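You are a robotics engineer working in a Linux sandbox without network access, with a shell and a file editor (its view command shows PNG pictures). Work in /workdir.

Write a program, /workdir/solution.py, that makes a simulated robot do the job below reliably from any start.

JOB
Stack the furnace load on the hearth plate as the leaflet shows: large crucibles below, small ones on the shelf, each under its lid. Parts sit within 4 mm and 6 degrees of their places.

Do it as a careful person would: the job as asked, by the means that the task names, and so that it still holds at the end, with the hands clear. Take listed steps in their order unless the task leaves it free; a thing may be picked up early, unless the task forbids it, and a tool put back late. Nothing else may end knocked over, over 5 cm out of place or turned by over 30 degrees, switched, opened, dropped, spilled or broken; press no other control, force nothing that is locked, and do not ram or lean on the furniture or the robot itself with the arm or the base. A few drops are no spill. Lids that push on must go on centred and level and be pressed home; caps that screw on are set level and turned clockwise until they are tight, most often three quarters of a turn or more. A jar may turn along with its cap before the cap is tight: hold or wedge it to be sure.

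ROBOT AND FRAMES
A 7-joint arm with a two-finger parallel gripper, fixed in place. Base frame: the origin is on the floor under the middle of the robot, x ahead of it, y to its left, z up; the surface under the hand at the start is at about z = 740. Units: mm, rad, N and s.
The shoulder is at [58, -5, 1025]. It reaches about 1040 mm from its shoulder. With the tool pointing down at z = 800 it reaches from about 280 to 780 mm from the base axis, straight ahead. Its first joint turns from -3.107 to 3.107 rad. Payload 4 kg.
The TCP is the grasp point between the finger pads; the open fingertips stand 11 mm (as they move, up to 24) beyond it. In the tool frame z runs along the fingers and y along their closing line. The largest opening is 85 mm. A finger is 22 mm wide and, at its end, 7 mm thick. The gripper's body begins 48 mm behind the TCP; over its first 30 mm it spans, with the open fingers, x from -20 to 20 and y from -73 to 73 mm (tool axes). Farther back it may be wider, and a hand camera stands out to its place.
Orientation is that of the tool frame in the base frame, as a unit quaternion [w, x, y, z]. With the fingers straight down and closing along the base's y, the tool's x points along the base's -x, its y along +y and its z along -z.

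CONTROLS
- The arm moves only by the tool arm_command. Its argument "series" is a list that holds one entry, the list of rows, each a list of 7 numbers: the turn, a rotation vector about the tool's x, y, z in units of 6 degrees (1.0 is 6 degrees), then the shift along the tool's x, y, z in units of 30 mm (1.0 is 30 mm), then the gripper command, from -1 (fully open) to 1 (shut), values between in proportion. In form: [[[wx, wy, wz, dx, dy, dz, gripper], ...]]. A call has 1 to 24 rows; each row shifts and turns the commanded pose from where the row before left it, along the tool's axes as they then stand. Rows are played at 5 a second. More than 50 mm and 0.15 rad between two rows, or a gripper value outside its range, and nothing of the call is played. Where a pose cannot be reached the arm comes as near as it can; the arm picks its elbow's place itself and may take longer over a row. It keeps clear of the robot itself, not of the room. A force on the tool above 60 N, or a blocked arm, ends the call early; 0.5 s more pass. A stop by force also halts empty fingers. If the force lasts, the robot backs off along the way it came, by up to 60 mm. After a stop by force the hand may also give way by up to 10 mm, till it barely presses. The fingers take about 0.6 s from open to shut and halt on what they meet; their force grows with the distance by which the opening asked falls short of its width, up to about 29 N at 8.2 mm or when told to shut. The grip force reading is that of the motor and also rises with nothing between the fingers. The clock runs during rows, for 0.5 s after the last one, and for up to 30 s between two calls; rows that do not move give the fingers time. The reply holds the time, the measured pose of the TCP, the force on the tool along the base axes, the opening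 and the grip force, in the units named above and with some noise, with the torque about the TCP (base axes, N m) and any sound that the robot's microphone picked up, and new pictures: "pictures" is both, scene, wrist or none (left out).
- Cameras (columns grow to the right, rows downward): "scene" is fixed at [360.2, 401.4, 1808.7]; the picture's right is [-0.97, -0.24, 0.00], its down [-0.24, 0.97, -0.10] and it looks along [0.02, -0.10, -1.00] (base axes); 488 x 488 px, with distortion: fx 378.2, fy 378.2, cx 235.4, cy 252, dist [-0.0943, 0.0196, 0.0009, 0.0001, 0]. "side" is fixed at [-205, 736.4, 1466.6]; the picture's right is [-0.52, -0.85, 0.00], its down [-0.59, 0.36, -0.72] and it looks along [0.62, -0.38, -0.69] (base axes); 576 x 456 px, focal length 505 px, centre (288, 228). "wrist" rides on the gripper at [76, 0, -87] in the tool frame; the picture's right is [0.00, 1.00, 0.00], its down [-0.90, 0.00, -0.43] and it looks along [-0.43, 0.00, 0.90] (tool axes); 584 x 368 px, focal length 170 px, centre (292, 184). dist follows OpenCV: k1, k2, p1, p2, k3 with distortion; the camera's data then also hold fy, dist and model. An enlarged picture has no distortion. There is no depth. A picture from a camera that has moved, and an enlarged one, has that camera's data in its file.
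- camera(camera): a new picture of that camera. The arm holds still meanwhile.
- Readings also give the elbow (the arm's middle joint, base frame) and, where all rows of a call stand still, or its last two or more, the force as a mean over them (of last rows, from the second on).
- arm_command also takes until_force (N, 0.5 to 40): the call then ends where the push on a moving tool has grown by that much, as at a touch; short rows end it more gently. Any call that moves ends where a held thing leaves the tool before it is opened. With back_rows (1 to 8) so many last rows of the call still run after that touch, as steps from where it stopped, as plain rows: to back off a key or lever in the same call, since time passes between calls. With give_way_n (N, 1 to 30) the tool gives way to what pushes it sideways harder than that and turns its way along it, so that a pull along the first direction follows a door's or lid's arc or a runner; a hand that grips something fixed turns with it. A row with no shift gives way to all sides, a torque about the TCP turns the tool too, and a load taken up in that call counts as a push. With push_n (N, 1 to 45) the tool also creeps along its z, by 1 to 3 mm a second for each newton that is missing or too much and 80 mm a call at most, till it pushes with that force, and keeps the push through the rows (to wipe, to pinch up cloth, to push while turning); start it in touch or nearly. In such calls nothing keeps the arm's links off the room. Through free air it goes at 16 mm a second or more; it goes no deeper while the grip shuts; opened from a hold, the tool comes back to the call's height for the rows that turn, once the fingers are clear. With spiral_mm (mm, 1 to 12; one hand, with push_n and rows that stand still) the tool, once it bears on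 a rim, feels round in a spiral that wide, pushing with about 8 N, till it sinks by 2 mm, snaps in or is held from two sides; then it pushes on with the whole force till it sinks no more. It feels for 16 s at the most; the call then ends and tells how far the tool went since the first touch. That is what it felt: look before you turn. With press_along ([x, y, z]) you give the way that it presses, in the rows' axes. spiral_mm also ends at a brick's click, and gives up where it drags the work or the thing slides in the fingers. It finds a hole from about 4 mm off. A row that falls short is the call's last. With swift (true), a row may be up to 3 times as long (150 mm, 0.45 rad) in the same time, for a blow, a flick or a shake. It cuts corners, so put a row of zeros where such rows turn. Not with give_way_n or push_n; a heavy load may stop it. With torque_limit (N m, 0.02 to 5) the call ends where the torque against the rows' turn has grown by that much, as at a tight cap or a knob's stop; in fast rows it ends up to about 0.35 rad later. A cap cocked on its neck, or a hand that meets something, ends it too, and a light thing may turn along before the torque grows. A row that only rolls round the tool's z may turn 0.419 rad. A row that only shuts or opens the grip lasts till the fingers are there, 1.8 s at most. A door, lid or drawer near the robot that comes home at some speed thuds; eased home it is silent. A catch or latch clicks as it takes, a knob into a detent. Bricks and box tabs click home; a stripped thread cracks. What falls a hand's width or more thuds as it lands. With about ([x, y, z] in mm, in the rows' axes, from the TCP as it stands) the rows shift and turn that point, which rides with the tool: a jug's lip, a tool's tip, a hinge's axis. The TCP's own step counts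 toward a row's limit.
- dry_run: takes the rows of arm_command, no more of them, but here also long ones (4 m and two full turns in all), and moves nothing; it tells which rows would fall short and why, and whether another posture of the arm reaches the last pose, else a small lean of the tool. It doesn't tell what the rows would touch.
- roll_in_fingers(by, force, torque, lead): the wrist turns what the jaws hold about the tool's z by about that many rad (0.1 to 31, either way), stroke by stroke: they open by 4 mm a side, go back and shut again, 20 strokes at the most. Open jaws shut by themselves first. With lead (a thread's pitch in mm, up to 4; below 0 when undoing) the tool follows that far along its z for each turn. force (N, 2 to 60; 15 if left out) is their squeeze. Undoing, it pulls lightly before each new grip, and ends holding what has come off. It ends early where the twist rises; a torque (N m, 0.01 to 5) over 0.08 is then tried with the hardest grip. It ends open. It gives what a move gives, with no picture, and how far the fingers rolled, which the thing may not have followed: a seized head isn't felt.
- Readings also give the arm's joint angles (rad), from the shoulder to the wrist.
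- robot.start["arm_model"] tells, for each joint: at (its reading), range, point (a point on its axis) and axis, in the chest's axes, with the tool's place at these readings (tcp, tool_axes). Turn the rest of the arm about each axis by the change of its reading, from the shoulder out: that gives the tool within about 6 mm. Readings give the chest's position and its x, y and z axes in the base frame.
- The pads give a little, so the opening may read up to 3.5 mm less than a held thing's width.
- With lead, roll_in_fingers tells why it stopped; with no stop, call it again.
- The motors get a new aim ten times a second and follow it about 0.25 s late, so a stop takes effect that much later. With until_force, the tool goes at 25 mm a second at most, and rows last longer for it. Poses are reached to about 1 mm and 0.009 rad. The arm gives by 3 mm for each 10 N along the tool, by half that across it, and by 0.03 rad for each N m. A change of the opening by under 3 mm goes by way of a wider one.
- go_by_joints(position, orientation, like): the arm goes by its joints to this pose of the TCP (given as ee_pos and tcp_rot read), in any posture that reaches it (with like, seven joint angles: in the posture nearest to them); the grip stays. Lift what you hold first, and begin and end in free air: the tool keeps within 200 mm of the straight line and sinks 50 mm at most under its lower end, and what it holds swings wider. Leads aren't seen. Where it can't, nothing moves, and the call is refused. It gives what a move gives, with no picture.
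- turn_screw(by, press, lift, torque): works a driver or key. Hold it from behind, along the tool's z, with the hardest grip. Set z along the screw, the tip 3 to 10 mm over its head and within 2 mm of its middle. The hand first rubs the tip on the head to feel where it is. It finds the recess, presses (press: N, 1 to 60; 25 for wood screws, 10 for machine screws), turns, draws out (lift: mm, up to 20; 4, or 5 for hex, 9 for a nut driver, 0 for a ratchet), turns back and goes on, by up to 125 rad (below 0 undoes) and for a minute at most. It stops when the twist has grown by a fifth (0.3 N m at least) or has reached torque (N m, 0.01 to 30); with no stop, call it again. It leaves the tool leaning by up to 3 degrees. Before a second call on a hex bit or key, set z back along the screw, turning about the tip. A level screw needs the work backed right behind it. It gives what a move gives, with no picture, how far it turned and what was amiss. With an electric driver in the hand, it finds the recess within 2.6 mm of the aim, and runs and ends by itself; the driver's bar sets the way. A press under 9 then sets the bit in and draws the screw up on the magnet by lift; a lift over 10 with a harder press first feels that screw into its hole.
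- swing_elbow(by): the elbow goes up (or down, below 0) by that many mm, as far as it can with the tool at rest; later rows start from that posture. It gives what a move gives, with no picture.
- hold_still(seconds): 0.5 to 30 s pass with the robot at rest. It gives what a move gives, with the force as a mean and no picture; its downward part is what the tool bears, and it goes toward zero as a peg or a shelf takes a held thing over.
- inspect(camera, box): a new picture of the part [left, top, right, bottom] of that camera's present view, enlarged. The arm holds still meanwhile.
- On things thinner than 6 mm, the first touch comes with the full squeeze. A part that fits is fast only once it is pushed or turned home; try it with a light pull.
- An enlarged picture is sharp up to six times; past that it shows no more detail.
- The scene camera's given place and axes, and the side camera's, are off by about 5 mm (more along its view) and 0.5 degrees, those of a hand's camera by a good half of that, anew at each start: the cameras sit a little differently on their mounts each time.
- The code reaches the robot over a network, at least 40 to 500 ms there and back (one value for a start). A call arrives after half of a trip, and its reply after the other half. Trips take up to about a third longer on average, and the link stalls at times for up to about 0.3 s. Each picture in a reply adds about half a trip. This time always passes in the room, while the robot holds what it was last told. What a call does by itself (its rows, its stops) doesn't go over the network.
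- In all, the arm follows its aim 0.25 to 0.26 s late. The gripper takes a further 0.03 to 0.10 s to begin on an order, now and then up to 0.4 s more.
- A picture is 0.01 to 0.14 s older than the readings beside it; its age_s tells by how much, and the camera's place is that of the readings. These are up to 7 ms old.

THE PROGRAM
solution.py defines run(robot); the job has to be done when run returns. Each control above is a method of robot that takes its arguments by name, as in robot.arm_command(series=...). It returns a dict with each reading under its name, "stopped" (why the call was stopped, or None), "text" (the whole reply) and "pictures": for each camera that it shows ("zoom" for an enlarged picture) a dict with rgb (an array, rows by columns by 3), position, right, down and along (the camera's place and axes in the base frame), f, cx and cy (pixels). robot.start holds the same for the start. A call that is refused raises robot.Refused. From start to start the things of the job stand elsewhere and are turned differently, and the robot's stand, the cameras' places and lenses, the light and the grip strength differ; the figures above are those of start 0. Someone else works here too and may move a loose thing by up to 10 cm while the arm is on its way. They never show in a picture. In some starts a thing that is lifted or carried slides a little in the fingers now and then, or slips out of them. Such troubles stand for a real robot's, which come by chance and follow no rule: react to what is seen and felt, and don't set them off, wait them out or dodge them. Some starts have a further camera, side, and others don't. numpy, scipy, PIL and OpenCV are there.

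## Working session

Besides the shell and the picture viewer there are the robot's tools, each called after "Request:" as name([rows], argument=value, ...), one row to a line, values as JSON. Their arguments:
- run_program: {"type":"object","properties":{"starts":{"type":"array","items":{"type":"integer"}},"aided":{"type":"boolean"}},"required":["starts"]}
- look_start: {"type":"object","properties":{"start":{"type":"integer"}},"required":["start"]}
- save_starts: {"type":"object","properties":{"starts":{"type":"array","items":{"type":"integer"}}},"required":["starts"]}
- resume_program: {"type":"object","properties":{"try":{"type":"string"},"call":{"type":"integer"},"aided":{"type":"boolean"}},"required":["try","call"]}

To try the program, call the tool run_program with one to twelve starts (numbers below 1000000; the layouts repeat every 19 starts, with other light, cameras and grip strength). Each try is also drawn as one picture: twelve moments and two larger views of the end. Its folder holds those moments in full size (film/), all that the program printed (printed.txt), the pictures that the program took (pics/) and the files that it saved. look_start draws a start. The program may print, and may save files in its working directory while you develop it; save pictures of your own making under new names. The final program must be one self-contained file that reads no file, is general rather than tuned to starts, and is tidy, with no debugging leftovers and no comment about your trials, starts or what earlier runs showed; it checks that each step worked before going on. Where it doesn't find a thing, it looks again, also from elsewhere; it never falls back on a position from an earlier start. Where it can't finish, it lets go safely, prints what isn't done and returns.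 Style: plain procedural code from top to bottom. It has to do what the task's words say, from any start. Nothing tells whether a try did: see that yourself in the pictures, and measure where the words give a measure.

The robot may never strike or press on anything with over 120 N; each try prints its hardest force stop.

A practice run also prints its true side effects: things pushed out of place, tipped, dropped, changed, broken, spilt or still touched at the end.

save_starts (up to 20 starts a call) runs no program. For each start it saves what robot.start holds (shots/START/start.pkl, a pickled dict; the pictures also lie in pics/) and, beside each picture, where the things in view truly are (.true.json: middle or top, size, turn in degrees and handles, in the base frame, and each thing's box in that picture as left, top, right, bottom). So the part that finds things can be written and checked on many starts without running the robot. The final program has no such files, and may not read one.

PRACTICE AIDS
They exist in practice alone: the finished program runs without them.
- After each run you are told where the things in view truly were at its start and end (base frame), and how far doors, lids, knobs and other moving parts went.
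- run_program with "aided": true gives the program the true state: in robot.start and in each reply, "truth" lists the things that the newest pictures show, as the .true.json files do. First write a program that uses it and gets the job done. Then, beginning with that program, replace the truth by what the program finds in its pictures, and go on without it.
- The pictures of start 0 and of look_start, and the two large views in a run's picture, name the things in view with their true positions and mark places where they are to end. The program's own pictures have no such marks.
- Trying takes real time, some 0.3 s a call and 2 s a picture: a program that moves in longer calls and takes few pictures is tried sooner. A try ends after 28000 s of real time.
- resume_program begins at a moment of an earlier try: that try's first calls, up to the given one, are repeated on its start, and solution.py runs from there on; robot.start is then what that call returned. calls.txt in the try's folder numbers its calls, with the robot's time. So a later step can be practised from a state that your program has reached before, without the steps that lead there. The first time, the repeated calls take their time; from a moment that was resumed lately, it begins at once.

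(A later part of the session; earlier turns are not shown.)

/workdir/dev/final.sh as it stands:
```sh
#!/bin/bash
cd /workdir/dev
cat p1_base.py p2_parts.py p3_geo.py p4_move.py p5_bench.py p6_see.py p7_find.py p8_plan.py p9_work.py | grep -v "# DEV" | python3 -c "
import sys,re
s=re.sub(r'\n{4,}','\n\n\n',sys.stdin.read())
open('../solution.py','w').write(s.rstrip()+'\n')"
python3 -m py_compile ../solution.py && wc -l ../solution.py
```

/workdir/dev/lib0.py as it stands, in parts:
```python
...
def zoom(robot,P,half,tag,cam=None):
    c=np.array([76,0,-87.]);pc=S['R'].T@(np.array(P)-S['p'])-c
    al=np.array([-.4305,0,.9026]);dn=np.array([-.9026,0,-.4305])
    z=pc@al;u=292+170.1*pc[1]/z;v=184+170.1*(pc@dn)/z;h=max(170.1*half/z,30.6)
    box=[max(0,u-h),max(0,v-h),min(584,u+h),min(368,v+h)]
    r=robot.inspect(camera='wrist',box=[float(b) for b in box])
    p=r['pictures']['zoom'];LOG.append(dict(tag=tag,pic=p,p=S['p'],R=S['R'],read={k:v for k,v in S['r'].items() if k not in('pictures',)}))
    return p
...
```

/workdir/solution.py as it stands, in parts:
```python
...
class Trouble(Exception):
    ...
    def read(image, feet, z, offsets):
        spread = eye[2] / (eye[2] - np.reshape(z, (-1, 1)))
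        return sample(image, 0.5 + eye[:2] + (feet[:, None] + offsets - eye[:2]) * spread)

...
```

Request:
run_program(starts=[3006,3007,3010,104,5014,22])

```text
start 3006: the program ran to its end; ended at 732 s after 525 calls; force stops 0; side effects: none; picture: runs/025_start3006/film.png
truly, at the start (base frame, mm): hearth plate middle [432.0, 520.0, 750.0], turned -47.0 degrees; furnace shelf middle [359.0, 375.0, 754.0], turned -53.0 degrees; shelf prop middle [432.0, 654.0, 782.0], turned -141.0 degrees; shelf prop middle [703.0, 333.0, 782.0], turned -108.0 degrees; shelf prop middle [578.0, 350.0, 782.0], turned -66.0 degrees; large crucible middle [43.0, 611.0, 760.0], turned 80.0 degrees; large crucible lid middle [270.0, 500.0, 750.0], turned 111.0 degrees; large crucible middle [196.0, 611.0, 760.0], turned -67.0 degrees; large crucible lid middle [169.0, 529.0, 750.0], turned -103.0 degrees; large crucible middle [288.0, 626.0, 760.0], turned 49.0 degrees; large crucible lid middle [362.0, 660.0, 750.0], turned 35.0 degrees; large crucible middle [310.0, 725.0, 760.0], turned 62.0 degrees; large crucible lid middle [254.0, 683.0, 750.0], turned 29.0 degrees; small crucible middle [445.0, 238.0, 758.0], turned 2.0 degrees; small crucible lid middle [614.0, 505.0, 750.0], turned -101.0 degrees; small crucible middle [655.0, 455.0, 758.0], turned -142.0 degrees
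truly, at the end (base frame, mm): hearth plate middle [432.0, 520.0, 750.0], turned -47.0 degrees; furnace shelf middle [432.0, 520.0, 840.0], turned -47.0 degrees; shelf prop middle [409.0, 608.0, 794.0], turned -126.0 degrees; shelf prop middle [347.0, 550.0, 794.0], turned -33.0 degrees; shelf prop middle [487.0, 461.0, 794.0], turned -51.0 degrees; large crucible middle [430.0, 475.0, 772.0], turned 79.0 degrees; large crucible lid middle [434.0, 566.0, 796.0], turned 111.0 degrees; large crucible middle [387.0, 522.0, 772.0], turned -83.0 degrees; large crucible lid middle [430.0, 476.0, 796.0], turned -132.0 degrees; large crucible middle [434.0, 565.0, 772.0], turned 33.0 degrees; large crucible lid middle [387.0, 522.0, 796.0], turned 35.0 degrees; large crucible middle [477.0, 518.0, 772.0], turned 62.0 degrees; large crucible lid middle [478.0, 518.0, 796.0], turned -1.0 degrees; small crucible middle [431.0, 475.0, 849.0], turned 16.0 degrees; small crucible lid middle [434.0, 564.0, 871.0], turned -86.0 degrees; small crucible middle [478.0, 519.0, 849.0], turned -141.0 degrees
The furnace load is stacked.

start 3007: the program ran to its end; ended at 730 s after 529 calls; force stops 0; side effects: none; picture: runs/025_start3007/film.png
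truly, at the start (base frame, mm): hearth plate middle [384.0, 429.0, 750.0], turned -49.0 degrees; furnace shelf middle [290.0, 305.0, 754.0], turned -38.0 degrees; shelf prop middle [347.0, 630.0, 782.0], turned 89.0 degrees; shelf prop middle [338.0, 691.0, 782.0], turned -68.0 degrees; shelf prop middle [417.0, 189.0, 782.0], turned 162.0 degrees; large crucible middle [174.0, 388.0, 760.0], turned 120.0 degrees; large crucible lid middle [202.0, 461.0, 750.0], turned 139.0 degrees; large crucible middle [171.0, 530.0, 760.0], turned 31.0 degrees; large crucible lid middle [130.0, 449.0, 750.0], turned 53.0 degrees; large crucible middle [266.0, 506.0, 760.0], turned 45.0 degrees; large crucible lid middle [302.0, 574.0, 750.0], turned -179.0 degrees; large crucible middle [267.0, 634.0, 760.0], turned 40.0 degrees; large crucible lid middle [225.0, 590.0, 750.0], turned 44.0 degrees; small crucible middle [429.0, 90.0, 758.0], turned -91.0 degrees; small crucible lid middle [501.0, 333.0, 750.0], turned -91.0 degrees; small crucible middle [468.0, 259.0, 758.0], turned -14.0 degrees
truly, at the end (base frame, mm): hearth plate middle [384.0, 429.0, 750.0], turned -49.0 degrees; furnace shelf middle [385.0, 429.0, 840.0], turned -49.0 degrees; shelf prop middle [438.0, 369.0, 794.0], turned 74.0 degrees; shelf prop middle [301.0, 462.0, 794.0], turned -38.0 degrees; shelf prop middle [363.0, 517.0, 794.0], turned -138.0 degrees; large crucible middle [340.0, 432.0, 772.0], turned 104.0 degrees; large crucible lid middle [382.0, 384.0, 796.0], turned 109.0 degrees; large crucible middle [382.0, 384.0, 772.0], turned 31.0 degrees; large crucible lid middle [339.0, 433.0, 796.0], turned 39.0 degrees; large crucible middle [388.0, 474.0, 772.0], turned 0.0 degrees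; large crucible lid middle [387.0, 475.0, 796.0], turned -179.0 degrees; large crucible middle [430.0, 426.0, 772.0], turned 70.0 degrees; large crucible lid middle [431.0, 426.0, 796.0], turned 14.0 degrees; small crucible middle [382.0, 384.0, 849.0], turned -62.0 degrees; small crucible lid middle [389.0, 475.0, 871.0], turned 0.0 degrees; small crucible middle [389.0, 474.0, 849.0], turned 16.0 degrees
The furnace load is stacked.

start 3010: the program ran to its end; ended at 750 s after 535 calls; force stops 0; side effects: none; picture: runs/025_start3010/film.png
truly, at the start (base frame, mm): hearth plate middle [460.0, 360.0, 750.0], turned -39.0 degrees; furnace shelf middle [341.0, 263.0, 754.0], turned -46.0 degrees; shelf prop middle [441.0, 547.0, 782.0], turned 23.0 degrees; shelf prop middle [366.0, 519.0, 782.0], turned -111.0 degrees; shelf prop middle [508.0, 469.0, 782.0], turned 6.0 degrees; large crucible middle [169.0, 393.0, 760.0], turned 157.0 degrees; large crucible lid middle [272.0, 407.0, 750.0], turned 98.0 degrees; large crucible middle [195.0, 471.0, 760.0], turned -101.0 degrees; large crucible lid middle [31.0, 491.0, 750.0], turned -46.0 degrees; large crucible middle [314.0, 461.0, 760.0], turned 51.0 degrees; large crucible lid middle [365.0, 687.0, 750.0], turned -159.0 degrees; large crucible middle [394.0, 579.0, 760.0], turned 154.0 degrees; large crucible lid middle [262.0, 536.0, 750.0], turned -21.0 degrees; small crucible middle [624.0, 144.0, 758.0], turned -65.0 degrees; small crucible lid middle [592.0, 185.0, 750.0], turned 22.0 degrees; small crucible middle [600.0, 13.0, 758.0], turned -57.0 degrees
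truly, at the end (base frame, mm): hearth plate middle [460.0, 360.0, 750.0], turned -39.0 degrees; furnace shelf middle [460.0, 360.0, 840.0], turned -39.0 degrees; shelf prop middle [371.0, 378.0, 794.0], turned 83.0 degrees; shelf prop middle [522.0, 309.0, 794.0], turned -141.0 degrees; shelf prop middle [425.0, 444.0, 794.0], turned 66.0 degrees; large crucible middle [465.0, 315.0, 772.0], turned 97.0 degrees; large crucible lid middle [414.0, 356.0, 796.0], turned 82.0 degrees; large crucible middle [414.0, 355.0, 772.0], turned -131.0 degrees; large crucible lid middle [466.0, 315.0, 796.0], turned -91.0 degrees; large crucible middle [456.0, 406.0, 772.0], turned 36.0 degrees; large crucible lid middle [505.0, 365.0, 796.0], turned -174.0 degrees; large crucible middle [505.0, 366.0, 772.0], turned 64.0 degrees; large crucible lid middle [457.0, 407.0, 796.0], turned -52.0 degrees; small crucible middle [416.0, 356.0, 849.0], turned -34.0 degrees; small crucible lid middle [465.0, 315.0, 871.0], turned 55.0 degrees; small crucible middle [465.0, 315.0, 849.0], turned -40.0 degrees
The furnace load is stacked.

start 104: the program ran to its end; ended at 803 s after 552 calls; force stops 0; side effects: none; picture: runs/025_start104/film.png
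truly, at the start (base frame, mm): hearth plate middle [525.0, 378.0, 750.0], turned -46.0 degrees; furnace shelf middle [413.0, 238.0, 754.0], turned -48.0 degrees; shelf prop middle [594.0, 452.0, 782.0], turned 116.0 degrees; shelf prop middle [863.0, 338.0, 782.0], turned 179.0 degrees; shelf prop middle [518.0, 161.0, 782.0], turned -70.0 degrees; large crucible middle [408.0, 459.0, 760.0], turned 139.0 degrees; large crucible lid middle [333.0, 409.0, 750.0], turned 85.0 degrees; large crucible middle [416.0, 621.0, 760.0], turned -170.0 degrees; large crucible lid middle [222.0, 419.0, 750.0], turned -106.0 degrees; large crucible middle [385.0, 517.0, 760.0], turned -126.0 degrees; large crucible lid middle [472.0, 558.0, 750.0], turned 49.0 degrees; large crucible middle [341.0, 555.0, 760.0], turned 58.0 degrees; large crucible lid middle [281.0, 487.0, 750.0], turned 168.0 degrees; small crucible middle [642.0, 233.0, 758.0], turned -173.0 degrees; small crucible lid middle [695.0, 309.0, 750.0], turned -34.0 degrees; small crucible middle [705.0, 238.0, 758.0], turned -47.0 degrees
truly, at the end (base frame, mm): hearth plate middle [525.0, 378.0, 750.0], turned -46.0 degrees; furnace shelf middle [526.0, 379.0, 840.0], turned -45.0 degrees; shelf prop middle [582.0, 321.0, 794.0], turned 101.0 degrees; shelf prop middle [439.0, 405.0, 794.0], turned -107.0 degrees; shelf prop middle [500.0, 465.0, 794.0], turned 5.0 degrees; large crucible middle [525.0, 423.0, 772.0], turned 80.0 degrees; large crucible lid middle [570.0, 378.0, 796.0], turned 55.0 degrees; large crucible middle [480.0, 378.0, 772.0], turned 176.0 degrees; large crucible lid middle [526.0, 332.0, 796.0], turned -152.0 degrees; large crucible middle [570.0, 377.0, 772.0], turned 114.0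 degrees; large crucible lid middle [481.0, 379.0, 796.0], turned 34.0 degrees; large crucible middle [525.0, 332.0, 772.0], turned -2.0 degrees; large crucible lid middle [526.0, 424.0, 796.0], turned 153.0 degrees; small crucible middle [525.0, 424.0, 849.0], turned -143.0 degrees; small crucible lid middle [527.0, 334.0, 871.0], turned -19.0 degrees; small crucible middle [482.0, 379.0, 849.0], turned -18.0 degrees
The furnace load is stacked.

start 5014: the program ran to its end; ended at 866 s after 572 calls; force stops 0; side effects: none; picture: runs/025_start5014/film.png
truly, at the start (base frame, mm): hearth plate middle [585.0, -7.0, 750.0], turned -85.0 degrees; furnace shelf middle [415.0, 20.0, 754.0], turned -85.0 degrees; shelf prop middle [635.0, 211.0, 782.0], turned -20.0 degrees; shelf prop middle [566.0, -189.0, 782.0], turned -54.0 degrees; shelf prop middle [664.0, -317.0, 782.0], turned -19.0 degrees; large crucible middle [402.0, 169.0, 760.0], turned 3.0 degrees; large crucible lid middle [374.0, 318.0, 750.0], turned -102.0 degrees; large crucible middle [462.0, 244.0, 760.0], turned 16.0 degrees; large crucible lid middle [371.0, 244.0, 750.0], turned 158.0 degrees; large crucible middle [557.0, 145.0, 760.0], turned -66.0 degrees; large crucible lid middle [544.0, 212.0, 750.0], turned -168.0 degrees; large crucible middle [741.0, 276.0, 760.0], turned 35.0 degrees; large crucible lid middle [697.0, 200.0, 750.0], turned -56.0 degrees; small crucible middle [407.0, -225.0, 758.0], turned -75.0 degrees; small crucible lid middle [518.0, -258.0, 750.0], turned -81.0 degrees; small crucible middle [657.0, -263.0, 758.0], turned -114.0 degrees
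truly, at the end (base frame, mm): hearth plate middle [585.0, -7.0, 750.0], turned -85.0 degrees; furnace shelf middle [587.0, -8.0, 840.0], turned -86.0 degrees; shelf prop middle [592.0, -88.0, 794.0], turned -49.0 degrees; shelf prop middle [622.0, 77.0, 794.0], turned 24.0 degrees; shelf prop middle [537.0, 69.0, 794.0], turned -34.0 degrees; large crucible middle [619.0, -37.0, 772.0], turned -63.0 degrees; large crucible lid middle [619.0, -37.0, 796.0], turned -147.0 degrees; large crucible middle [550.0, 22.0, 772.0], turned -14.0 degrees; large crucible lid middle [551.0, 22.0, 796.0], turned 114.0 degrees; large crucible middle [615.0, 28.0, 772.0], turned -80.0 degrees; large crucible lid middle [556.0, -41.0, 796.0], turned 162.0 degrees; large crucible middle [556.0, -40.0, 772.0], turned 80.0 degrees; large crucible lid middle [615.0, 28.0, 796.0], turned -72.0 degrees; small crucible middle [557.0, -42.0, 849.0], turned -45.0 degrees; small crucible lid middle [552.0, 21.0, 871.0], turned -51.0 degrees; small crucible middle [553.0, 21.0, 849.0], turned -75.0 degrees
The furnace load is stacked.

start 22: the program ran to its end; ended at 752 s after 553 calls; force stops 0; side effects: none; picture: runs/025_start22/film.png
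truly, at the start (base frame, mm): hearth plate middle [405.0, 467.0, 750.0], turned -45.0 degrees; furnace shelf middle [298.0, 378.0, 754.0], turned -45.0 degrees; shelf prop middle [520.0, 387.0, 782.0], turned 168.0 degrees; shelf prop middle [375.0, 274.0, 782.0], turned 129.0 degrees; shelf prop middle [488.0, 556.0, 782.0], turned 74.0 degrees; large crucible middle [178.0, 454.0, 760.0], turned 43.0 degrees; large crucible lid middle [196.0, 557.0, 750.0], turned 64.0 degrees; large crucible middle [227.0, 662.0, 760.0], turned 179.0 degrees; large crucible lid middle [375.0, 643.0, 750.0], turned -103.0 degrees; large crucible middle [287.0, 618.0, 760.0], turned -58.0 degrees; large crucible lid middle [39.0, 570.0, 750.0], turned -45.0 degrees; large crucible middle [296.0, 734.0, 760.0], turned -8.0 degrees; large crucible lid middle [129.0, 522.0, 750.0], turned 3.0 degrees; small crucible middle [525.0, 299.0, 758.0], turned -151.0 degrees; small crucible lid middle [693.0, 338.0, 750.0], turned 33.0 degrees; small crucible middle [742.0, 457.0, 758.0], turned -82.0 degrees
truly, at the end (base frame, mm): hearth plate middle [405.0, 467.0, 750.0], turned -45.0 degrees; furnace shelf middle [406.0, 467.0, 840.0], turned -45.0 degrees; shelf prop middle [319.0, 495.0, 794.0], turned -87.0 degrees; shelf prop middle [378.0, 554.0, 794.0], turned 174.0 degrees; shelf prop middle [461.0, 412.0, 794.0], turned 60.0 degrees; large crucible middle [360.0, 467.0, 772.0], turned 27.0 degrees; large crucible lid middle [406.0, 513.0, 796.0], turned 48.0 degrees; large crucible middle [450.0, 467.0, 772.0], turned -165.0 degrees; large crucible lid middle [405.0, 423.0, 796.0], turned -122.0 degrees; large crucible middle [406.0, 513.0, 772.0], turned -73.0 degrees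; large crucible lid middle [360.0, 467.0, 796.0], turned -75.0 degrees; large crucible middle [405.0, 422.0, 772.0], turned -98.0 degrees; large crucible lid middle [450.0, 468.0, 796.0], turned -28.0 degrees; small crucible middle [451.0, 468.0, 849.0], turned -136.0 degrees; small crucible lid middle [360.0, 469.0, 871.0], turned 63.0 degrees; small crucible middle [360.0, 469.0, 849.0], turned -157.0 degrees
The furnace load is stacked.
```

```bash
cd /workdir; for s in 3006 3007 3010 104 5014 22; do echo "== $s swings $(grep -c swing_elbow runs/025_start$s/calls.txt)"; grep -E "bench |LOST|PUT BACK|PICK FAILED|NOT SEATED|NO WAY|SHUT IN|gone|fallen|STAND|DOUBT|REFUSED" runs/025_start$s/log.txt | grep -v PLAN | cut -c1-160; grep -E "REPLY" runs/025_start$s/log.txt | grep -v "as far as the arm can: row 1'" | cut -c1-260; done; cd dev; ./final.sh; python3 lint.py; awk 'length>120' ../solution.py | wc -l; grep -c -E "DEV|log\(|snap\(|open\(" ../solution.py
```

```text
== 3006 swings 0
[33s c18 p8] bench [45.25 45.  ] 397.49 395.98
== 3007 swings 0
[33s c18 p8] bench [45.25 44.75] 447.83 442.36
== 3010 swings 0
[37s c22 p10] bench [45. 45.] 500.63 494.97
== 104 swings 2
[39s c22 p10] bench [44.5 45. ] 539.78 540.23
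== 5014 swings 3
[35s c18 p8] bench [0. 0.] 448.00 444.00
[378s c241 p55] gone small crucible [ 474.15 -113.36  740.04]
== 22 swings 1
[31s c18 p8] bench [46.75 45.  ] 420.63 390.32
1602 ../solution.py
unused top {'run'}
undefined top radius
undefined top levels
undefined top z
attrs never read {None}
0
2
```

```bash
cd /workdir; grep -n -E "DEV|log\(|snap\(|open\(" solution.py; grep -n "#" solution.py | grep -v -- "-----" | cut -c1-150
```

```text
185:    view = SimpleNamespace(rgb=rgb, blue=np.log((rgb[..., 2] + 12) / (rgb[..., 0] + 12)), light=rgb.mean(2),
565:    tones = np.log(cv2.GaussianBlur(view.rgb, (0, 0), across / 2) + 20)
20:# The robot.
24:# The angles of the joints after the first with the elbow up and the fingers down.
28:# The gripper's plug, its camera and the camera's bracket as boxes, and the wrist as rings, in the tool frame.
33:# How parts are gripped: by how much the fingers stand wider than a part, and the hand's turns and leans.
38:# A part that is tilted further than this has fallen over.
41:# The bench's height until it is measured, and the size of a cell in the map of the bench.
44:# Round parts are made of pieces, each a convex outline of (radius, height) corners from the foot up.
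45:# bore: the edge of a crucible's mouth. width: what the fingers span. grip: the height of the
46:# fingertips. pinch: the height at which the part's axis meets the fingers' middle line.
47:# rests: the tilts, in degrees, at which the part may come to rest after a fall.
78:# The leaflet's steps: the part, what it goes on, the places there, the height of the seated part's
79:# foot above that of its support, and how deep it sinks in.
489:    if part.seat and part.kind.endswith("lid"):  # its lower edge merges with the crucible under it
1264:    # The fingers centre and straighten the part along their closing line.
1578:    job.blocks = -np.inf  # a blocked arm must not cut this short
```

Request:
run_program(starts=[411007,52310,638122,7777,245913,860431,19284,573650,301118,994002])

```text
start 411007: the program ran to its end; ended at 677 s after 539 calls; force stops 0; side effects: none; picture: runs/026_start411007/film.png
truly, at the start (base frame, mm): hearth plate middle [472.0, 350.0, 750.0], turned -42.0 degrees; furnace shelf middle [352.0, 245.0, 754.0], turned -38.0 degrees; shelf prop middle [480.0, 508.0, 782.0], turned 138.0 degrees; shelf prop middle [321.0, 552.0, 782.0], turned -174.0 degrees; shelf prop middle [620.0, 342.0, 782.0], turned -71.0 degrees; large crucible middle [356.0, 489.0, 760.0], turned 15.0 degrees; large crucible lid middle [112.0, 417.0, 750.0], turned -62.0 degrees; large crucible middle [230.0, 320.0, 760.0], turned 52.0 degrees; large crucible lid middle [208.0, 402.0, 750.0], turned 169.0 degrees; large crucible middle [583.0, 399.0, 760.0], turned 66.0 degrees; large crucible lid middle [406.0, 641.0, 750.0], turned -21.0 degrees; large crucible middle [282.0, 513.0, 760.0], turned -129.0 degrees; large crucible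 lid middle [240.0, 465.0, 750.0], turned 35.0 degrees; small crucible middle [517.0, 183.0, 758.0], turned 73.0 degrees; small crucible lid middle [507.0, 71.0, 750.0], turned -32.0 degrees; small crucible middle [610.0, 236.0, 758.0], turned -119.0 degrees
truly, at the end (base frame, mm): hearth plate middle [472.0, 350.0, 750.0], turned -42.0 degrees; furnace shelf middle [473.0, 350.0, 840.0], turned -42.0 degrees; shelf prop middle [532.0, 296.0, 794.0], turned 123.0 degrees; shelf prop middle [385.0, 372.0, 794.0], turned 125.0 degrees; shelf prop middle [441.0, 434.0, 794.0], turned 4.0 degrees; large crucible middle [518.0, 352.0, 772.0], turned -45.0 degrees; large crucible lid middle [474.0, 305.0, 796.0], turned -121.0 degrees; large crucible middle [474.0, 304.0, 772.0], turned 7.0 degrees; large crucible lid middle [427.0, 348.0, 796.0], turned 139.0 degrees; large crucible middle [470.0, 395.0, 772.0], turned 36.0 degrees; large crucible lid middle [518.0, 353.0, 796.0], turned -36.0 degrees; large crucible middle [427.0, 347.0, 772.0], turned -160.0 degrees; large crucible lid middle [469.0, 395.0, 796.0], turned 6.0 degrees; small crucible middle [470.0, 394.0, 849.0], turned 83.0 degrees; small crucible lid middle [476.0, 307.0, 871.0], turned -17.0 degrees; small crucible middle [518.0, 353.0, 849.0], turned -103.0 degrees
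The furnace load is stacked.

start 52310: the program ran to its end; ended at 710 s after 552 calls; force stops 0; side effects: none; picture: runs/026_start52310/film.png
truly, at the start (base frame, mm): hearth plate middle [405.0, 467.0, 750.0], turned -45.0 degrees; furnace shelf middle [298.0, 378.0, 754.0], turned -45.0 degrees; shelf prop middle [520.0, 387.0, 782.0], turned 168.0 degrees; shelf prop middle [375.0, 274.0, 782.0], turned 129.0 degrees; shelf prop middle [488.0, 556.0, 782.0], turned 74.0 degrees; large crucible middle [178.0, 454.0, 760.0], turned 43.0 degrees; large crucible lid middle [196.0, 557.0, 750.0], turned 64.0 degrees; large crucible middle [227.0, 662.0, 760.0], turned 179.0 degrees; large crucible lid middle [375.0, 643.0, 750.0], turned -103.0 degrees; large crucible middle [287.0, 618.0, 760.0], turned -58.0 degrees; large crucible lid middle [39.0, 570.0, 750.0], turned -45.0 degrees; large crucible middle [296.0, 734.0, 760.0], turned -8.0 degrees; large crucible lid middle [129.0, 522.0, 750.0], turned 3.0 degrees; small crucible middle [525.0, 299.0, 758.0], turned -151.0 degrees; small crucible lid middle [693.0, 338.0, 750.0], turned 33.0 degrees; small crucible middle [742.0, 457.0, 758.0], turned -82.0 degrees
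truly, at the end (base frame, mm): hearth plate middle [405.0, 467.0, 750.0], turned -45.0 degrees; furnace shelf middle [405.0, 468.0, 840.0], turned -46.0 degrees; shelf prop middle [319.0, 496.0, 794.0], turned -87.0 degrees; shelf prop middle [378.0, 554.0, 794.0], turned 174.0 degrees; shelf prop middle [462.0, 412.0, 794.0], turned 59.0 degrees; large crucible middle [360.0, 468.0, 772.0], turned 28.0 degrees; large crucible lid middle [403.0, 423.0, 796.0], turned 33.0 degrees; large crucible middle [450.0, 467.0, 772.0], turned -165.0 degrees; large crucible lid middle [405.0, 512.0, 796.0], turned -103.0 degrees; large crucible middle [406.0, 512.0, 772.0], turned -73.0 degrees; large crucible lid middle [361.0, 469.0, 796.0], turned -75.0 degrees; large crucible middle [403.0, 423.0, 772.0], turned -98.0 degrees; large crucible lid middle [450.0, 466.0, 796.0], turned -27.0 degrees; small crucible middle [451.0, 468.0, 849.0], turned -136.0 degrees; small crucible lid middle [405.0, 513.0, 871.0], turned 64.0 degrees; small crucible middle [360.0, 469.0, 849.0], turned -158.0 degrees
The furnace load is stacked.

start 638122: the program ran to its end; ended at 679 s after 553 calls; force stops 0; side effects: none; picture: runs/026_start638122/film.png
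truly, at the start (base frame, mm): hearth plate middle [555.0, 392.0, 750.0], turned -65.0 degrees; furnace shelf middle [425.0, 266.0, 754.0], turned -53.0 degrees; shelf prop middle [457.0, 601.0, 782.0], turned 54.0 degrees; shelf prop middle [417.0, 507.0, 782.0], turned 12.0 degrees; shelf prop middle [723.0, 326.0, 782.0], turned -177.0 degrees; large crucible middle [319.0, 378.0, 760.0], turned -88.0 degrees; large crucible lid middle [359.0, 450.0, 750.0], turned -64.0 degrees; large crucible middle [231.0, 458.0, 760.0], turned 129.0 degrees; large crucible lid middle [221.0, 381.0, 750.0], turned 54.0 degrees; large crucible middle [332.0, 519.0, 760.0], turned -71.0 degrees; large crucible lid middle [133.0, 469.0, 750.0], turned -130.0 degrees; large crucible middle [363.0, 581.0, 760.0], turned 49.0 degrees; large crucible lid middle [493.0, 547.0, 750.0], turned -50.0 degrees; small crucible middle [473.0, 97.0, 758.0], turned -134.0 degrees; small crucible lid middle [558.0, 129.0, 750.0], turned -115.0 degrees; small crucible middle [642.0, 171.0, 758.0], turned -51.0 degrees
truly, at the end (base frame, mm): hearth plate middle [555.0, 392.0, 750.0], turned -65.0 degrees; furnace shelf middle [555.0, 392.0, 840.0], turned -65.0 degrees; shelf prop middle [589.0, 319.0, 794.0], turned 21.0 degrees; shelf prop middle [559.0, 482.0, 794.0], turned 24.0 degrees; shelf prop middle [484.0, 447.0, 794.0], turned -117.0 degrees; large crucible middle [570.0, 435.0, 772.0], turned -104.0 degrees; large crucible lid middle [598.0, 376.0, 796.0], turned -94.0 degrees; large crucible middle [540.0, 350.0, 772.0], turned 98.0 degrees; large crucible lid middle [570.0, 434.0, 796.0], turned 38.0 degrees; large crucible middle [598.0, 376.0, 772.0], turned -71.0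 degrees; large crucible lid middle [513.0, 408.0, 796.0], turned -161.0 degrees; large crucible middle [513.0, 407.0, 772.0], turned 42.0 degrees; large crucible lid middle [540.0, 350.0, 796.0], turned -95.0 degrees; small crucible middle [512.0, 409.0, 849.0], turned -119.0 degrees; small crucible lid middle [572.0, 436.0, 871.0], turned -85.0 degrees; small crucible middle [598.0, 377.0, 849.0], turned -36.0 degrees
The furnace load is stacked.

start 7777: the program ran to its end; ended at 902 s after 569 calls; force stops 0; side effects: none; picture: runs/026_start7777/film.png
truly, at the start (base frame, mm): hearth plate middle [428.0, 519.0, 750.0], turned -47.0 degrees; furnace shelf middle [310.0, 424.0, 754.0], turned -40.0 degrees; shelf prop middle [452.0, 680.0, 782.0], turned 99.0 degrees; shelf prop middle [607.0, 335.0, 782.0], turned -138.0 degrees; shelf prop middle [535.0, 416.0, 782.0], turned 52.0 degrees; large crucible middle [129.0, 522.0, 760.0], turned -147.0 degrees; large crucible lid middle [256.0, 566.0, 750.0], turned 45.0 degrees; large crucible middle [172.0, 579.0, 760.0], turned -162.0 degrees; large crucible lid middle [37.0, 608.0, 750.0], turned 117.0 degrees; large crucible middle [306.0, 613.0, 760.0], turned -101.0 degrees; large crucible lid middle [224.0, 641.0, 750.0], turned -51.0 degrees; large crucible middle [322.0, 762.0, 760.0], turned 135.0 degrees; large crucible lid middle [283.0, 686.0, 750.0], turned -29.0 degrees; small crucible middle [534.0, 567.0, 758.0], turned 128.0 degrees; small crucible lid middle [496.0, 178.0, 750.0], turned 76.0 degrees; small crucible middle [504.0, 275.0, 758.0], turned -11.0 degrees
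truly, at the end (base frame, mm): hearth plate middle [428.0, 519.0, 750.0], turned -47.0 degrees; furnace shelf middle [428.0, 519.0, 840.0], turned -47.0 degrees; shelf prop middle [482.0, 461.0, 794.0], turned 53.0 degrees; shelf prop middle [343.0, 551.0, 794.0], turned -48.0 degrees; shelf prop middle [405.0, 607.0, 794.0], turned 97.0 degrees; large crucible middle [426.0, 475.0, 772.0], turned -148.0 degrees; large crucible lid middle [473.0, 518.0, 796.0], turned 15.0 degrees; large crucible middle [382.0, 522.0, 772.0], turned -177.0 degrees; large crucible lid middle [426.0, 476.0, 796.0], turned 72.0 degrees; large crucible middle [430.0, 565.0, 772.0], turned -120.0 degrees; large crucible lid middle [383.0, 521.0, 796.0], turned -66.0 degrees; large crucible middle [473.0, 518.0, 772.0], turned 167.0 degrees; large crucible lid middle [431.0, 565.0, 796.0], turned -43.0 degrees; small crucible middle [430.0, 565.0, 849.0], turned -142.0 degrees; small crucible lid middle [430.0, 565.0, 871.0], turned 107.0 degrees; small crucible middle [383.0, 521.0, 849.0], turned 4.0 degrees
The furnace load is stacked.

start 245913: the program ran to its end; ended at 869 s after 597 calls; force stops 0; side effects: none; picture: runs/026_start245913/film.png
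truly, at the start (base frame, mm): hearth plate middle [461.0, 418.0, 750.0], turned -41.0 degrees; furnace shelf middle [364.0, 293.0, 754.0], turned -51.0 degrees; shelf prop middle [579.0, 255.0, 782.0], turned 98.0 degrees; shelf prop middle [341.0, 597.0, 782.0], turned 31.0 degrees; shelf prop middle [718.0, 278.0, 782.0], turned -89.0 degrees; large crucible middle [238.0, 394.0, 760.0], turned 108.0 degrees; large crucible lid middle [285.0, 458.0, 750.0], turned 50.0 degrees; large crucible middle [269.0, 532.0, 760.0], turned 13.0 degrees; large crucible lid middle [193.0, 460.0, 750.0], turned -53.0 degrees; large crucible middle [330.0, 495.0, 760.0], turned 38.0 degrees; large crucible lid middle [465.0, 574.0, 750.0], turned 38.0 degrees; large crucible middle [105.0, 491.0, 760.0], turned 168.0 degrees; large crucible lid middle [380.0, 545.0, 750.0], turned -56.0 degrees; small crucible middle [614.0, 337.0, 758.0], turned -10.0 degrees; small crucible lid middle [650.0, 68.0, 750.0], turned 11.0 degrees; small crucible middle [677.0, 171.0, 758.0], turned -35.0 degrees
truly, at the end (base frame, mm): hearth plate middle [461.0, 418.0, 750.0], turned -41.0 degrees; furnace shelf middle [463.0, 419.0, 840.0], turned -41.0 degrees; shelf prop middle [428.0, 503.0, 794.0], turned 173.0 degrees; shelf prop middle [522.0, 366.0, 794.0], turned 16.0 degrees; shelf prop middle [374.0, 440.0, 794.0], turned -119.0 degrees; large crucible middle [465.0, 373.0, 772.0], turned 72.0 degrees; large crucible lid middle [459.0, 464.0, 796.0], turned 35.0 degrees; large crucible middle [505.0, 421.0, 772.0], turned -48.0 degrees; large crucible lid middle [466.0, 374.0, 796.0], turned -82.0 degrees; large crucible middle [459.0, 464.0, 772.0], turned 22.0 degrees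; large crucible lid middle [505.0, 422.0, 796.0], turned 24.0 degrees; large crucible middle [417.0, 417.0, 772.0], turned 123.0 degrees; large crucible lid middle [416.0, 416.0, 796.0], turned -101.0 degrees; small crucible middle [508.0, 422.0, 849.0], turned 36.0 degrees; small crucible lid middle [460.0, 465.0, 871.0], turned 33.0 degrees; small crucible middle [466.0, 374.0, 849.0], turned -5.0 degrees
The furnace load is stacked.

start 860431: the program ran to its end; ended at 860 s after 554 calls; force stops 0; side effects: none; picture: runs/026_start860431/film.png
truly, at the start (base frame, mm): hearth plate middle [476.0, 344.0, 750.0], turned -45.0 degrees; furnace shelf middle [368.0, 237.0, 754.0], turned -45.0 degrees; shelf prop middle [518.0, 445.0, 782.0], turned 58.0 degrees; shelf prop middle [466.0, 140.0, 782.0], turned -45.0 degrees; shelf prop middle [598.0, 375.0, 782.0], turned 98.0 degrees; large crucible middle [165.0, 334.0, 760.0], turned -60.0 degrees; large crucible lid middle [307.0, 399.0, 750.0], turned -142.0 degrees; large crucible middle [269.0, 462.0, 760.0], turned 131.0 degrees; large crucible lid middle [202.0, 416.0, 750.0], turned -179.0 degrees; large crucible middle [367.0, 557.0, 760.0], turned 94.0 degrees; large crucible lid middle [385.0, 463.0, 750.0], turned -170.0 degrees; large crucible middle [305.0, 525.0, 760.0], turned 133.0 degrees; large crucible lid middle [264.0, 343.0, 750.0], turned 84.0 degrees; small crucible middle [596.0, 92.0, 758.0], turned 128.0 degrees; small crucible lid middle [724.0, 251.0, 750.0], turned 124.0 degrees; small crucible middle [502.0, 35.0, 758.0], turned -3.0 degrees
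truly, at the end (base frame, mm): hearth plate middle [476.0, 344.0, 750.0], turned -45.0 degrees; furnace shelf middle [477.0, 345.0, 840.0], turned -45.0 degrees; shelf prop middle [533.0, 289.0, 794.0], turned 44.0 degrees; shelf prop middle [449.0, 430.0, 794.0], turned 30.0 degrees; shelf prop middle [389.0, 371.0, 794.0], turned 68.0 degrees; large crucible middle [476.0, 299.0, 772.0], turned -135.0 degrees; large crucible lid middle [476.0, 390.0, 796.0], turned -157.0 degrees; large crucible middle [476.0, 390.0, 772.0], turned 116.0 degrees; large crucible lid middle [475.0, 299.0, 796.0], turned 135.0 degrees; large crucible middle [520.0, 345.0, 772.0], turned 35.0 degrees; large crucible lid middle [431.0, 346.0, 796.0], turned 175.0 degrees; large crucible middle [431.0, 345.0, 772.0], turned 118.0 degrees; large crucible lid middle [520.0, 345.0, 796.0], turned 61.0 degrees; small crucible middle [523.0, 344.0, 849.0], turned 142.0 degrees; small crucible lid middle [431.0, 345.0, 871.0], turned 154.0 degrees; small crucible middle [432.0, 345.0, 849.0], turned 42.0 degrees
The furnace load is stacked.

start 19284: the program ran to its end; ended at 691 s after 564 calls; force stops 0; side effects: none; picture: runs/026_start19284/film.png
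truly, at the start (base frame, mm): hearth plate middle [472.0, 350.0, 750.0], turned -42.0 degrees; furnace shelf middle [352.0, 245.0, 754.0], turned -38.0 degrees; shelf prop middle [480.0, 508.0, 782.0], turned 138.0 degrees; shelf prop middle [321.0, 552.0, 782.0], turned -174.0 degrees; shelf prop middle [620.0, 342.0, 782.0], turned -71.0 degrees; large crucible middle [356.0, 489.0, 760.0], turned 15.0 degrees; large crucible lid middle [112.0, 417.0, 750.0], turned -62.0 degrees; large crucible middle [230.0, 320.0, 760.0], turned 52.0 degrees; large crucible lid middle [208.0, 402.0, 750.0], turned 169.0 degrees; large crucible middle [583.0, 399.0, 760.0], turned 66.0 degrees; large crucible lid middle [406.0, 641.0, 750.0], turned -21.0 degrees; large crucible middle [282.0, 513.0, 760.0], turned -129.0 degrees; large crucible lid middle [240.0, 465.0, 750.0], turned 35.0 degrees; small crucible middle [517.0, 183.0, 758.0], turned 73.0 degrees; small crucible lid middle [507.0, 71.0, 750.0], turned -32.0 degrees; small crucible middle [610.0, 236.0, 758.0], turned -119.0 degrees
truly, at the end (base frame, mm): hearth plate middle [472.0, 350.0, 750.0], turned -42.0 degrees; furnace shelf middle [473.0, 349.0, 840.0], turned -42.0 degrees; shelf prop middle [533.0, 297.0, 794.0], turned 123.0 degrees; shelf prop middle [385.0, 373.0, 794.0], turned -114.0 degrees; shelf prop middle [441.0, 434.0, 794.0], turned -10.0 degrees; large crucible middle [517.0, 352.0, 772.0], turned -60.0 degrees; large crucible lid middle [475.0, 306.0, 796.0], turned -123.0 degrees; large crucible middle [475.0, 306.0, 772.0], turned 7.0 degrees; large crucible lid middle [427.0, 350.0, 796.0], turned 139.0 degrees; large crucible middle [471.0, 395.0, 772.0], turned 36.0 degrees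; large crucible lid middle [516.0, 352.0, 796.0], turned -36.0 degrees; large crucible middle [427.0, 348.0, 772.0], turned -160.0 degrees; large crucible lid middle [472.0, 396.0, 796.0], turned 5.0 degrees; small crucible middle [471.0, 394.0, 849.0], turned 73.0 degrees; small crucible lid middle [429.0, 348.0, 871.0], turned -2.0 degrees; small crucible middle [518.0, 351.0, 849.0], turned -104.0 degrees
The furnace load is stacked.

start 573650: the program ran to its end; ended at 700 s after 539 calls; force stops 0; side effects: none; picture: runs/026_start573650/film.png
truly, at the start (base frame, mm): hearth plate middle [395.0, 555.0, 750.0], turned -40.0 degrees; furnace shelf middle [281.0, 409.0, 754.0], turned -38.0 degrees; shelf prop middle [340.0, 702.0, 782.0], turned -120.0 degrees; shelf prop middle [503.0, 368.0, 782.0], turned -65.0 degrees; shelf prop middle [470.0, 324.0, 782.0], turned -53.0 degrees; large crucible middle [62.0, 570.0, 760.0], turned 66.0 degrees; large crucible lid middle [174.0, 531.0, 750.0], turned -168.0 degrees; large crucible middle [121.0, 619.0, 760.0], turned -40.0 degrees; large crucible lid middle [-11.0, 615.0, 750.0], turned -23.0 degrees; large crucible middle [234.0, 600.0, 760.0], turned 23.0 degrees; large crucible lid middle [276.0, 651.0, 750.0], turned 33.0 degrees; large crucible middle [276.0, 790.0, 760.0], turned -102.0 degrees; large crucible lid middle [240.0, 727.0, 750.0], turned -8.0 degrees; small crucible middle [636.0, 277.0, 758.0], turned -22.0 degrees; small crucible lid middle [388.0, 317.0, 750.0], turned -47.0 degrees; small crucible middle [517.0, 448.0, 758.0], turned 132.0 degrees
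truly, at the end (base frame, mm): hearth plate middle [395.0, 555.0, 750.0], turned -40.0 degrees; furnace shelf middle [395.0, 555.0, 840.0], turned -40.0 degrees; shelf prop middle [457.0, 503.0, 794.0], turned -165.0 degrees; shelf prop middle [362.0, 639.0, 794.0], turned -20.0 degrees; shelf prop middle [307.0, 574.0, 794.0], turned 22.0 degrees; large crucible middle [398.0, 510.0, 772.0], turned 66.0 degrees; large crucible lid middle [441.0, 559.0, 796.0], turned 177.0 degrees; large crucible middle [350.0, 551.0, 772.0], turned -70.0 degrees; large crucible lid middle [392.0, 601.0, 796.0], turned -53.0 degrees; large crucible middle [391.0, 600.0, 772.0], turned -3.0 degrees; large crucible lid middle [350.0, 551.0, 796.0], turned 18.0 degrees; large crucible middle [440.0, 559.0, 772.0], turned -73.0 degrees; large crucible lid middle [399.0, 511.0, 796.0], turned -22.0 degrees; small crucible middle [398.0, 510.0, 849.0], turned 7.0 degrees; small crucible lid middle [399.0, 509.0, 871.0], turned -32.0 degrees; small crucible middle [391.0, 601.0, 849.0], turned 101.0 degrees
The furnace load is stacked.

start 301118: the program ran to its end; ended at 759 s after 610 calls; force stops 0; side effects: none; picture: runs/026_start301118/film.png
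truly, at the start (base frame, mm): hearth plate middle [428.0, 519.0, 750.0], turned -47.0 degrees; furnace shelf middle [310.0, 424.0, 754.0], turned -40.0 degrees; shelf prop middle [452.0, 680.0, 782.0], turned 99.0 degrees; shelf prop middle [607.0, 335.0, 782.0], turned -138.0 degrees; shelf prop middle [535.0, 416.0, 782.0], turned 52.0 degrees; large crucible middle [129.0, 522.0, 760.0], turned -147.0 degrees; large crucible lid middle [256.0, 566.0, 750.0], turned 45.0 degrees; large crucible middle [172.0, 579.0, 760.0], turned -162.0 degrees; large crucible lid middle [37.0, 608.0, 750.0], turned 117.0 degrees; large crucible middle [306.0, 613.0, 760.0], turned -101.0 degrees; large crucible lid middle [224.0, 641.0, 750.0], turned -51.0 degrees; large crucible middle [322.0, 762.0, 760.0], turned 135.0 degrees; large crucible lid middle [283.0, 686.0, 750.0], turned -29.0 degrees; small crucible middle [534.0, 567.0, 758.0], turned 128.0 degrees; small crucible lid middle [496.0, 178.0, 750.0], turned 76.0 degrees; small crucible middle [504.0, 275.0, 758.0], turned -11.0 degrees
truly, at the end (base frame, mm): hearth plate middle [428.0, 519.0, 750.0], turned -47.0 degrees; furnace shelf middle [428.0, 519.0, 840.0], turned -48.0 degrees; shelf prop middle [482.0, 460.0, 794.0], turned 53.0 degrees; shelf prop middle [344.0, 550.0, 794.0], turned -49.0 degrees; shelf prop middle [404.0, 608.0, 794.0], turned 97.0 degrees; large crucible middle [425.0, 475.0, 772.0], turned -147.0 degrees; large crucible lid middle [473.0, 517.0, 796.0], turned 15.0 degrees; large crucible middle [382.0, 521.0, 772.0], turned -177.0 degrees; large crucible lid middle [430.0, 565.0, 796.0], turned 87.0 degrees; large crucible middle [429.0, 565.0, 772.0], turned -153.0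 degrees; large crucible lid middle [425.0, 476.0, 796.0], turned -66.0 degrees; large crucible middle [473.0, 517.0, 772.0], turned 166.0 degrees; large crucible lid middle [383.0, 521.0, 796.0], turned -43.0 degrees; small crucible middle [430.0, 563.0, 849.0], turned -148.0 degrees; small crucible lid middle [383.0, 522.0, 871.0], turned 107.0 degrees; small crucible middle [383.0, 522.0, 849.0], turned 5.0 degrees
The furnace load is stacked.

start 994002: the program ran to its end; ended at 755 s after 590 calls; force stops 0; side effects: none; picture: runs/026_start994002/film.png
truly, at the start (base frame, mm): hearth plate middle [585.0, -7.0, 750.0], turned -85.0 degrees; furnace shelf middle [415.0, 20.0, 754.0], turned -85.0 degrees; shelf prop middle [635.0, 211.0, 782.0], turned -20.0 degrees; shelf prop middle [566.0, -189.0, 782.0], turned -54.0 degrees; shelf prop middle [664.0, -317.0, 782.0], turned -19.0 degrees; large crucible middle [402.0, 169.0, 760.0], turned 3.0 degrees; large crucible lid middle [374.0, 318.0, 750.0], turned -102.0 degrees; large crucible middle [462.0, 244.0, 760.0], turned 16.0 degrees; large crucible lid middle [371.0, 244.0, 750.0], turned 158.0 degrees; large crucible middle [557.0, 145.0, 760.0], turned -66.0 degrees; large crucible lid middle [544.0, 212.0, 750.0], turned -168.0 degrees; large crucible middle [741.0, 276.0, 760.0], turned 35.0 degrees; large crucible lid middle [697.0, 200.0, 750.0], turned -56.0 degrees; small crucible middle [407.0, -225.0, 758.0], turned -75.0 degrees; small crucible lid middle [518.0, -258.0, 750.0], turned -81.0 degrees; small crucible middle [657.0, -263.0, 758.0], turned -114.0 degrees
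truly, at the end (base frame, mm): hearth plate middle [585.0, -7.0, 750.0], turned -85.0 degrees; furnace shelf middle [585.0, -7.0, 840.0], turned -85.0 degrees; shelf prop middle [592.0, -87.0, 794.0], turned -50.0 degrees; shelf prop middle [621.0, 76.0, 794.0], turned 6.0 degrees; shelf prop middle [538.0, 69.0, 794.0], turned -34.0 degrees; large crucible middle [620.0, -35.0, 772.0], turned -57.0 degrees; large crucible lid middle [552.0, 21.0, 796.0], turned -147.0 degrees; large crucible middle [551.0, 22.0, 772.0], turned -16.0 degrees; large crucible lid middle [620.0, -36.0, 796.0], turned 113.0 degrees; large crucible middle [614.0, 27.0, 772.0], turned -81.0 degrees; large crucible lid middle [615.0, 26.0, 796.0], turned 163.0 degrees; large crucible middle [557.0, -41.0, 772.0], turned 79.0 degrees; large crucible lid middle [557.0, -41.0, 796.0], turned -72.0 degrees; small crucible middle [557.0, -41.0, 849.0], turned -45.0 degrees; small crucible lid middle [557.0, -41.0, 871.0], turned -52.0 degrees; small crucible middle [552.0, 22.0, 849.0], turned -78.0 degrees
The furnace load is stacked.
```

```bash
cd /workdir/dev; python3 - <<'E'
import cv2,glob,numpy as np
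S=[411007,52310,638122,7777,245913,860431,19284,573650,301118,994002]
ims=[]
for s in S:
    f=sorted(glob.glob(f'../runs/026_start{s}/pics/*zoom.png'),key=lambda f:int(f.split('/')[-1].split('_')[0]))
    im=cv2.resize(cv2.imread(f[-1]),(440,278),interpolation=cv2.INTER_AREA)
    cv2.putText(im,str(s),(4,18),0,0.6,(0,0,255),2); ims.append(im); print(s,len(f),f[-1].split('/')[-1],open(f'../runs/026_start{s}/printed.txt').read().strip())
ims+= [np.zeros_like(ims[0])]*2
cv2.imwrite('/tmp/a.png',np.vstack([np.hstack(ims[i:i+3]) for i in range(0,12,3)]))
E
cmp ../solution.py ../runs/026_start7777/solution.py && echo same file
```

```text
411007 123 585_zoom.png The furnace load is stacked.
52310 118 598_zoom.png The furnace load is stacked.
638122 120 598_zoom.png The furnace load is stacked.
7777 123 619_zoom.png The furnace load is stacked.
245913 126 647_zoom.png The furnace load is stacked.
860431 120 604_zoom.png The furnace load is stacked.
19284 120 609_zoom.png The furnace load is stacked.
573650 121 585_zoom.png The furnace load is stacked.
301118 126 659_zoom.png The furnace load is stacked.
994002 122 639_zoom.png The furnace load is stacked.
same file
```

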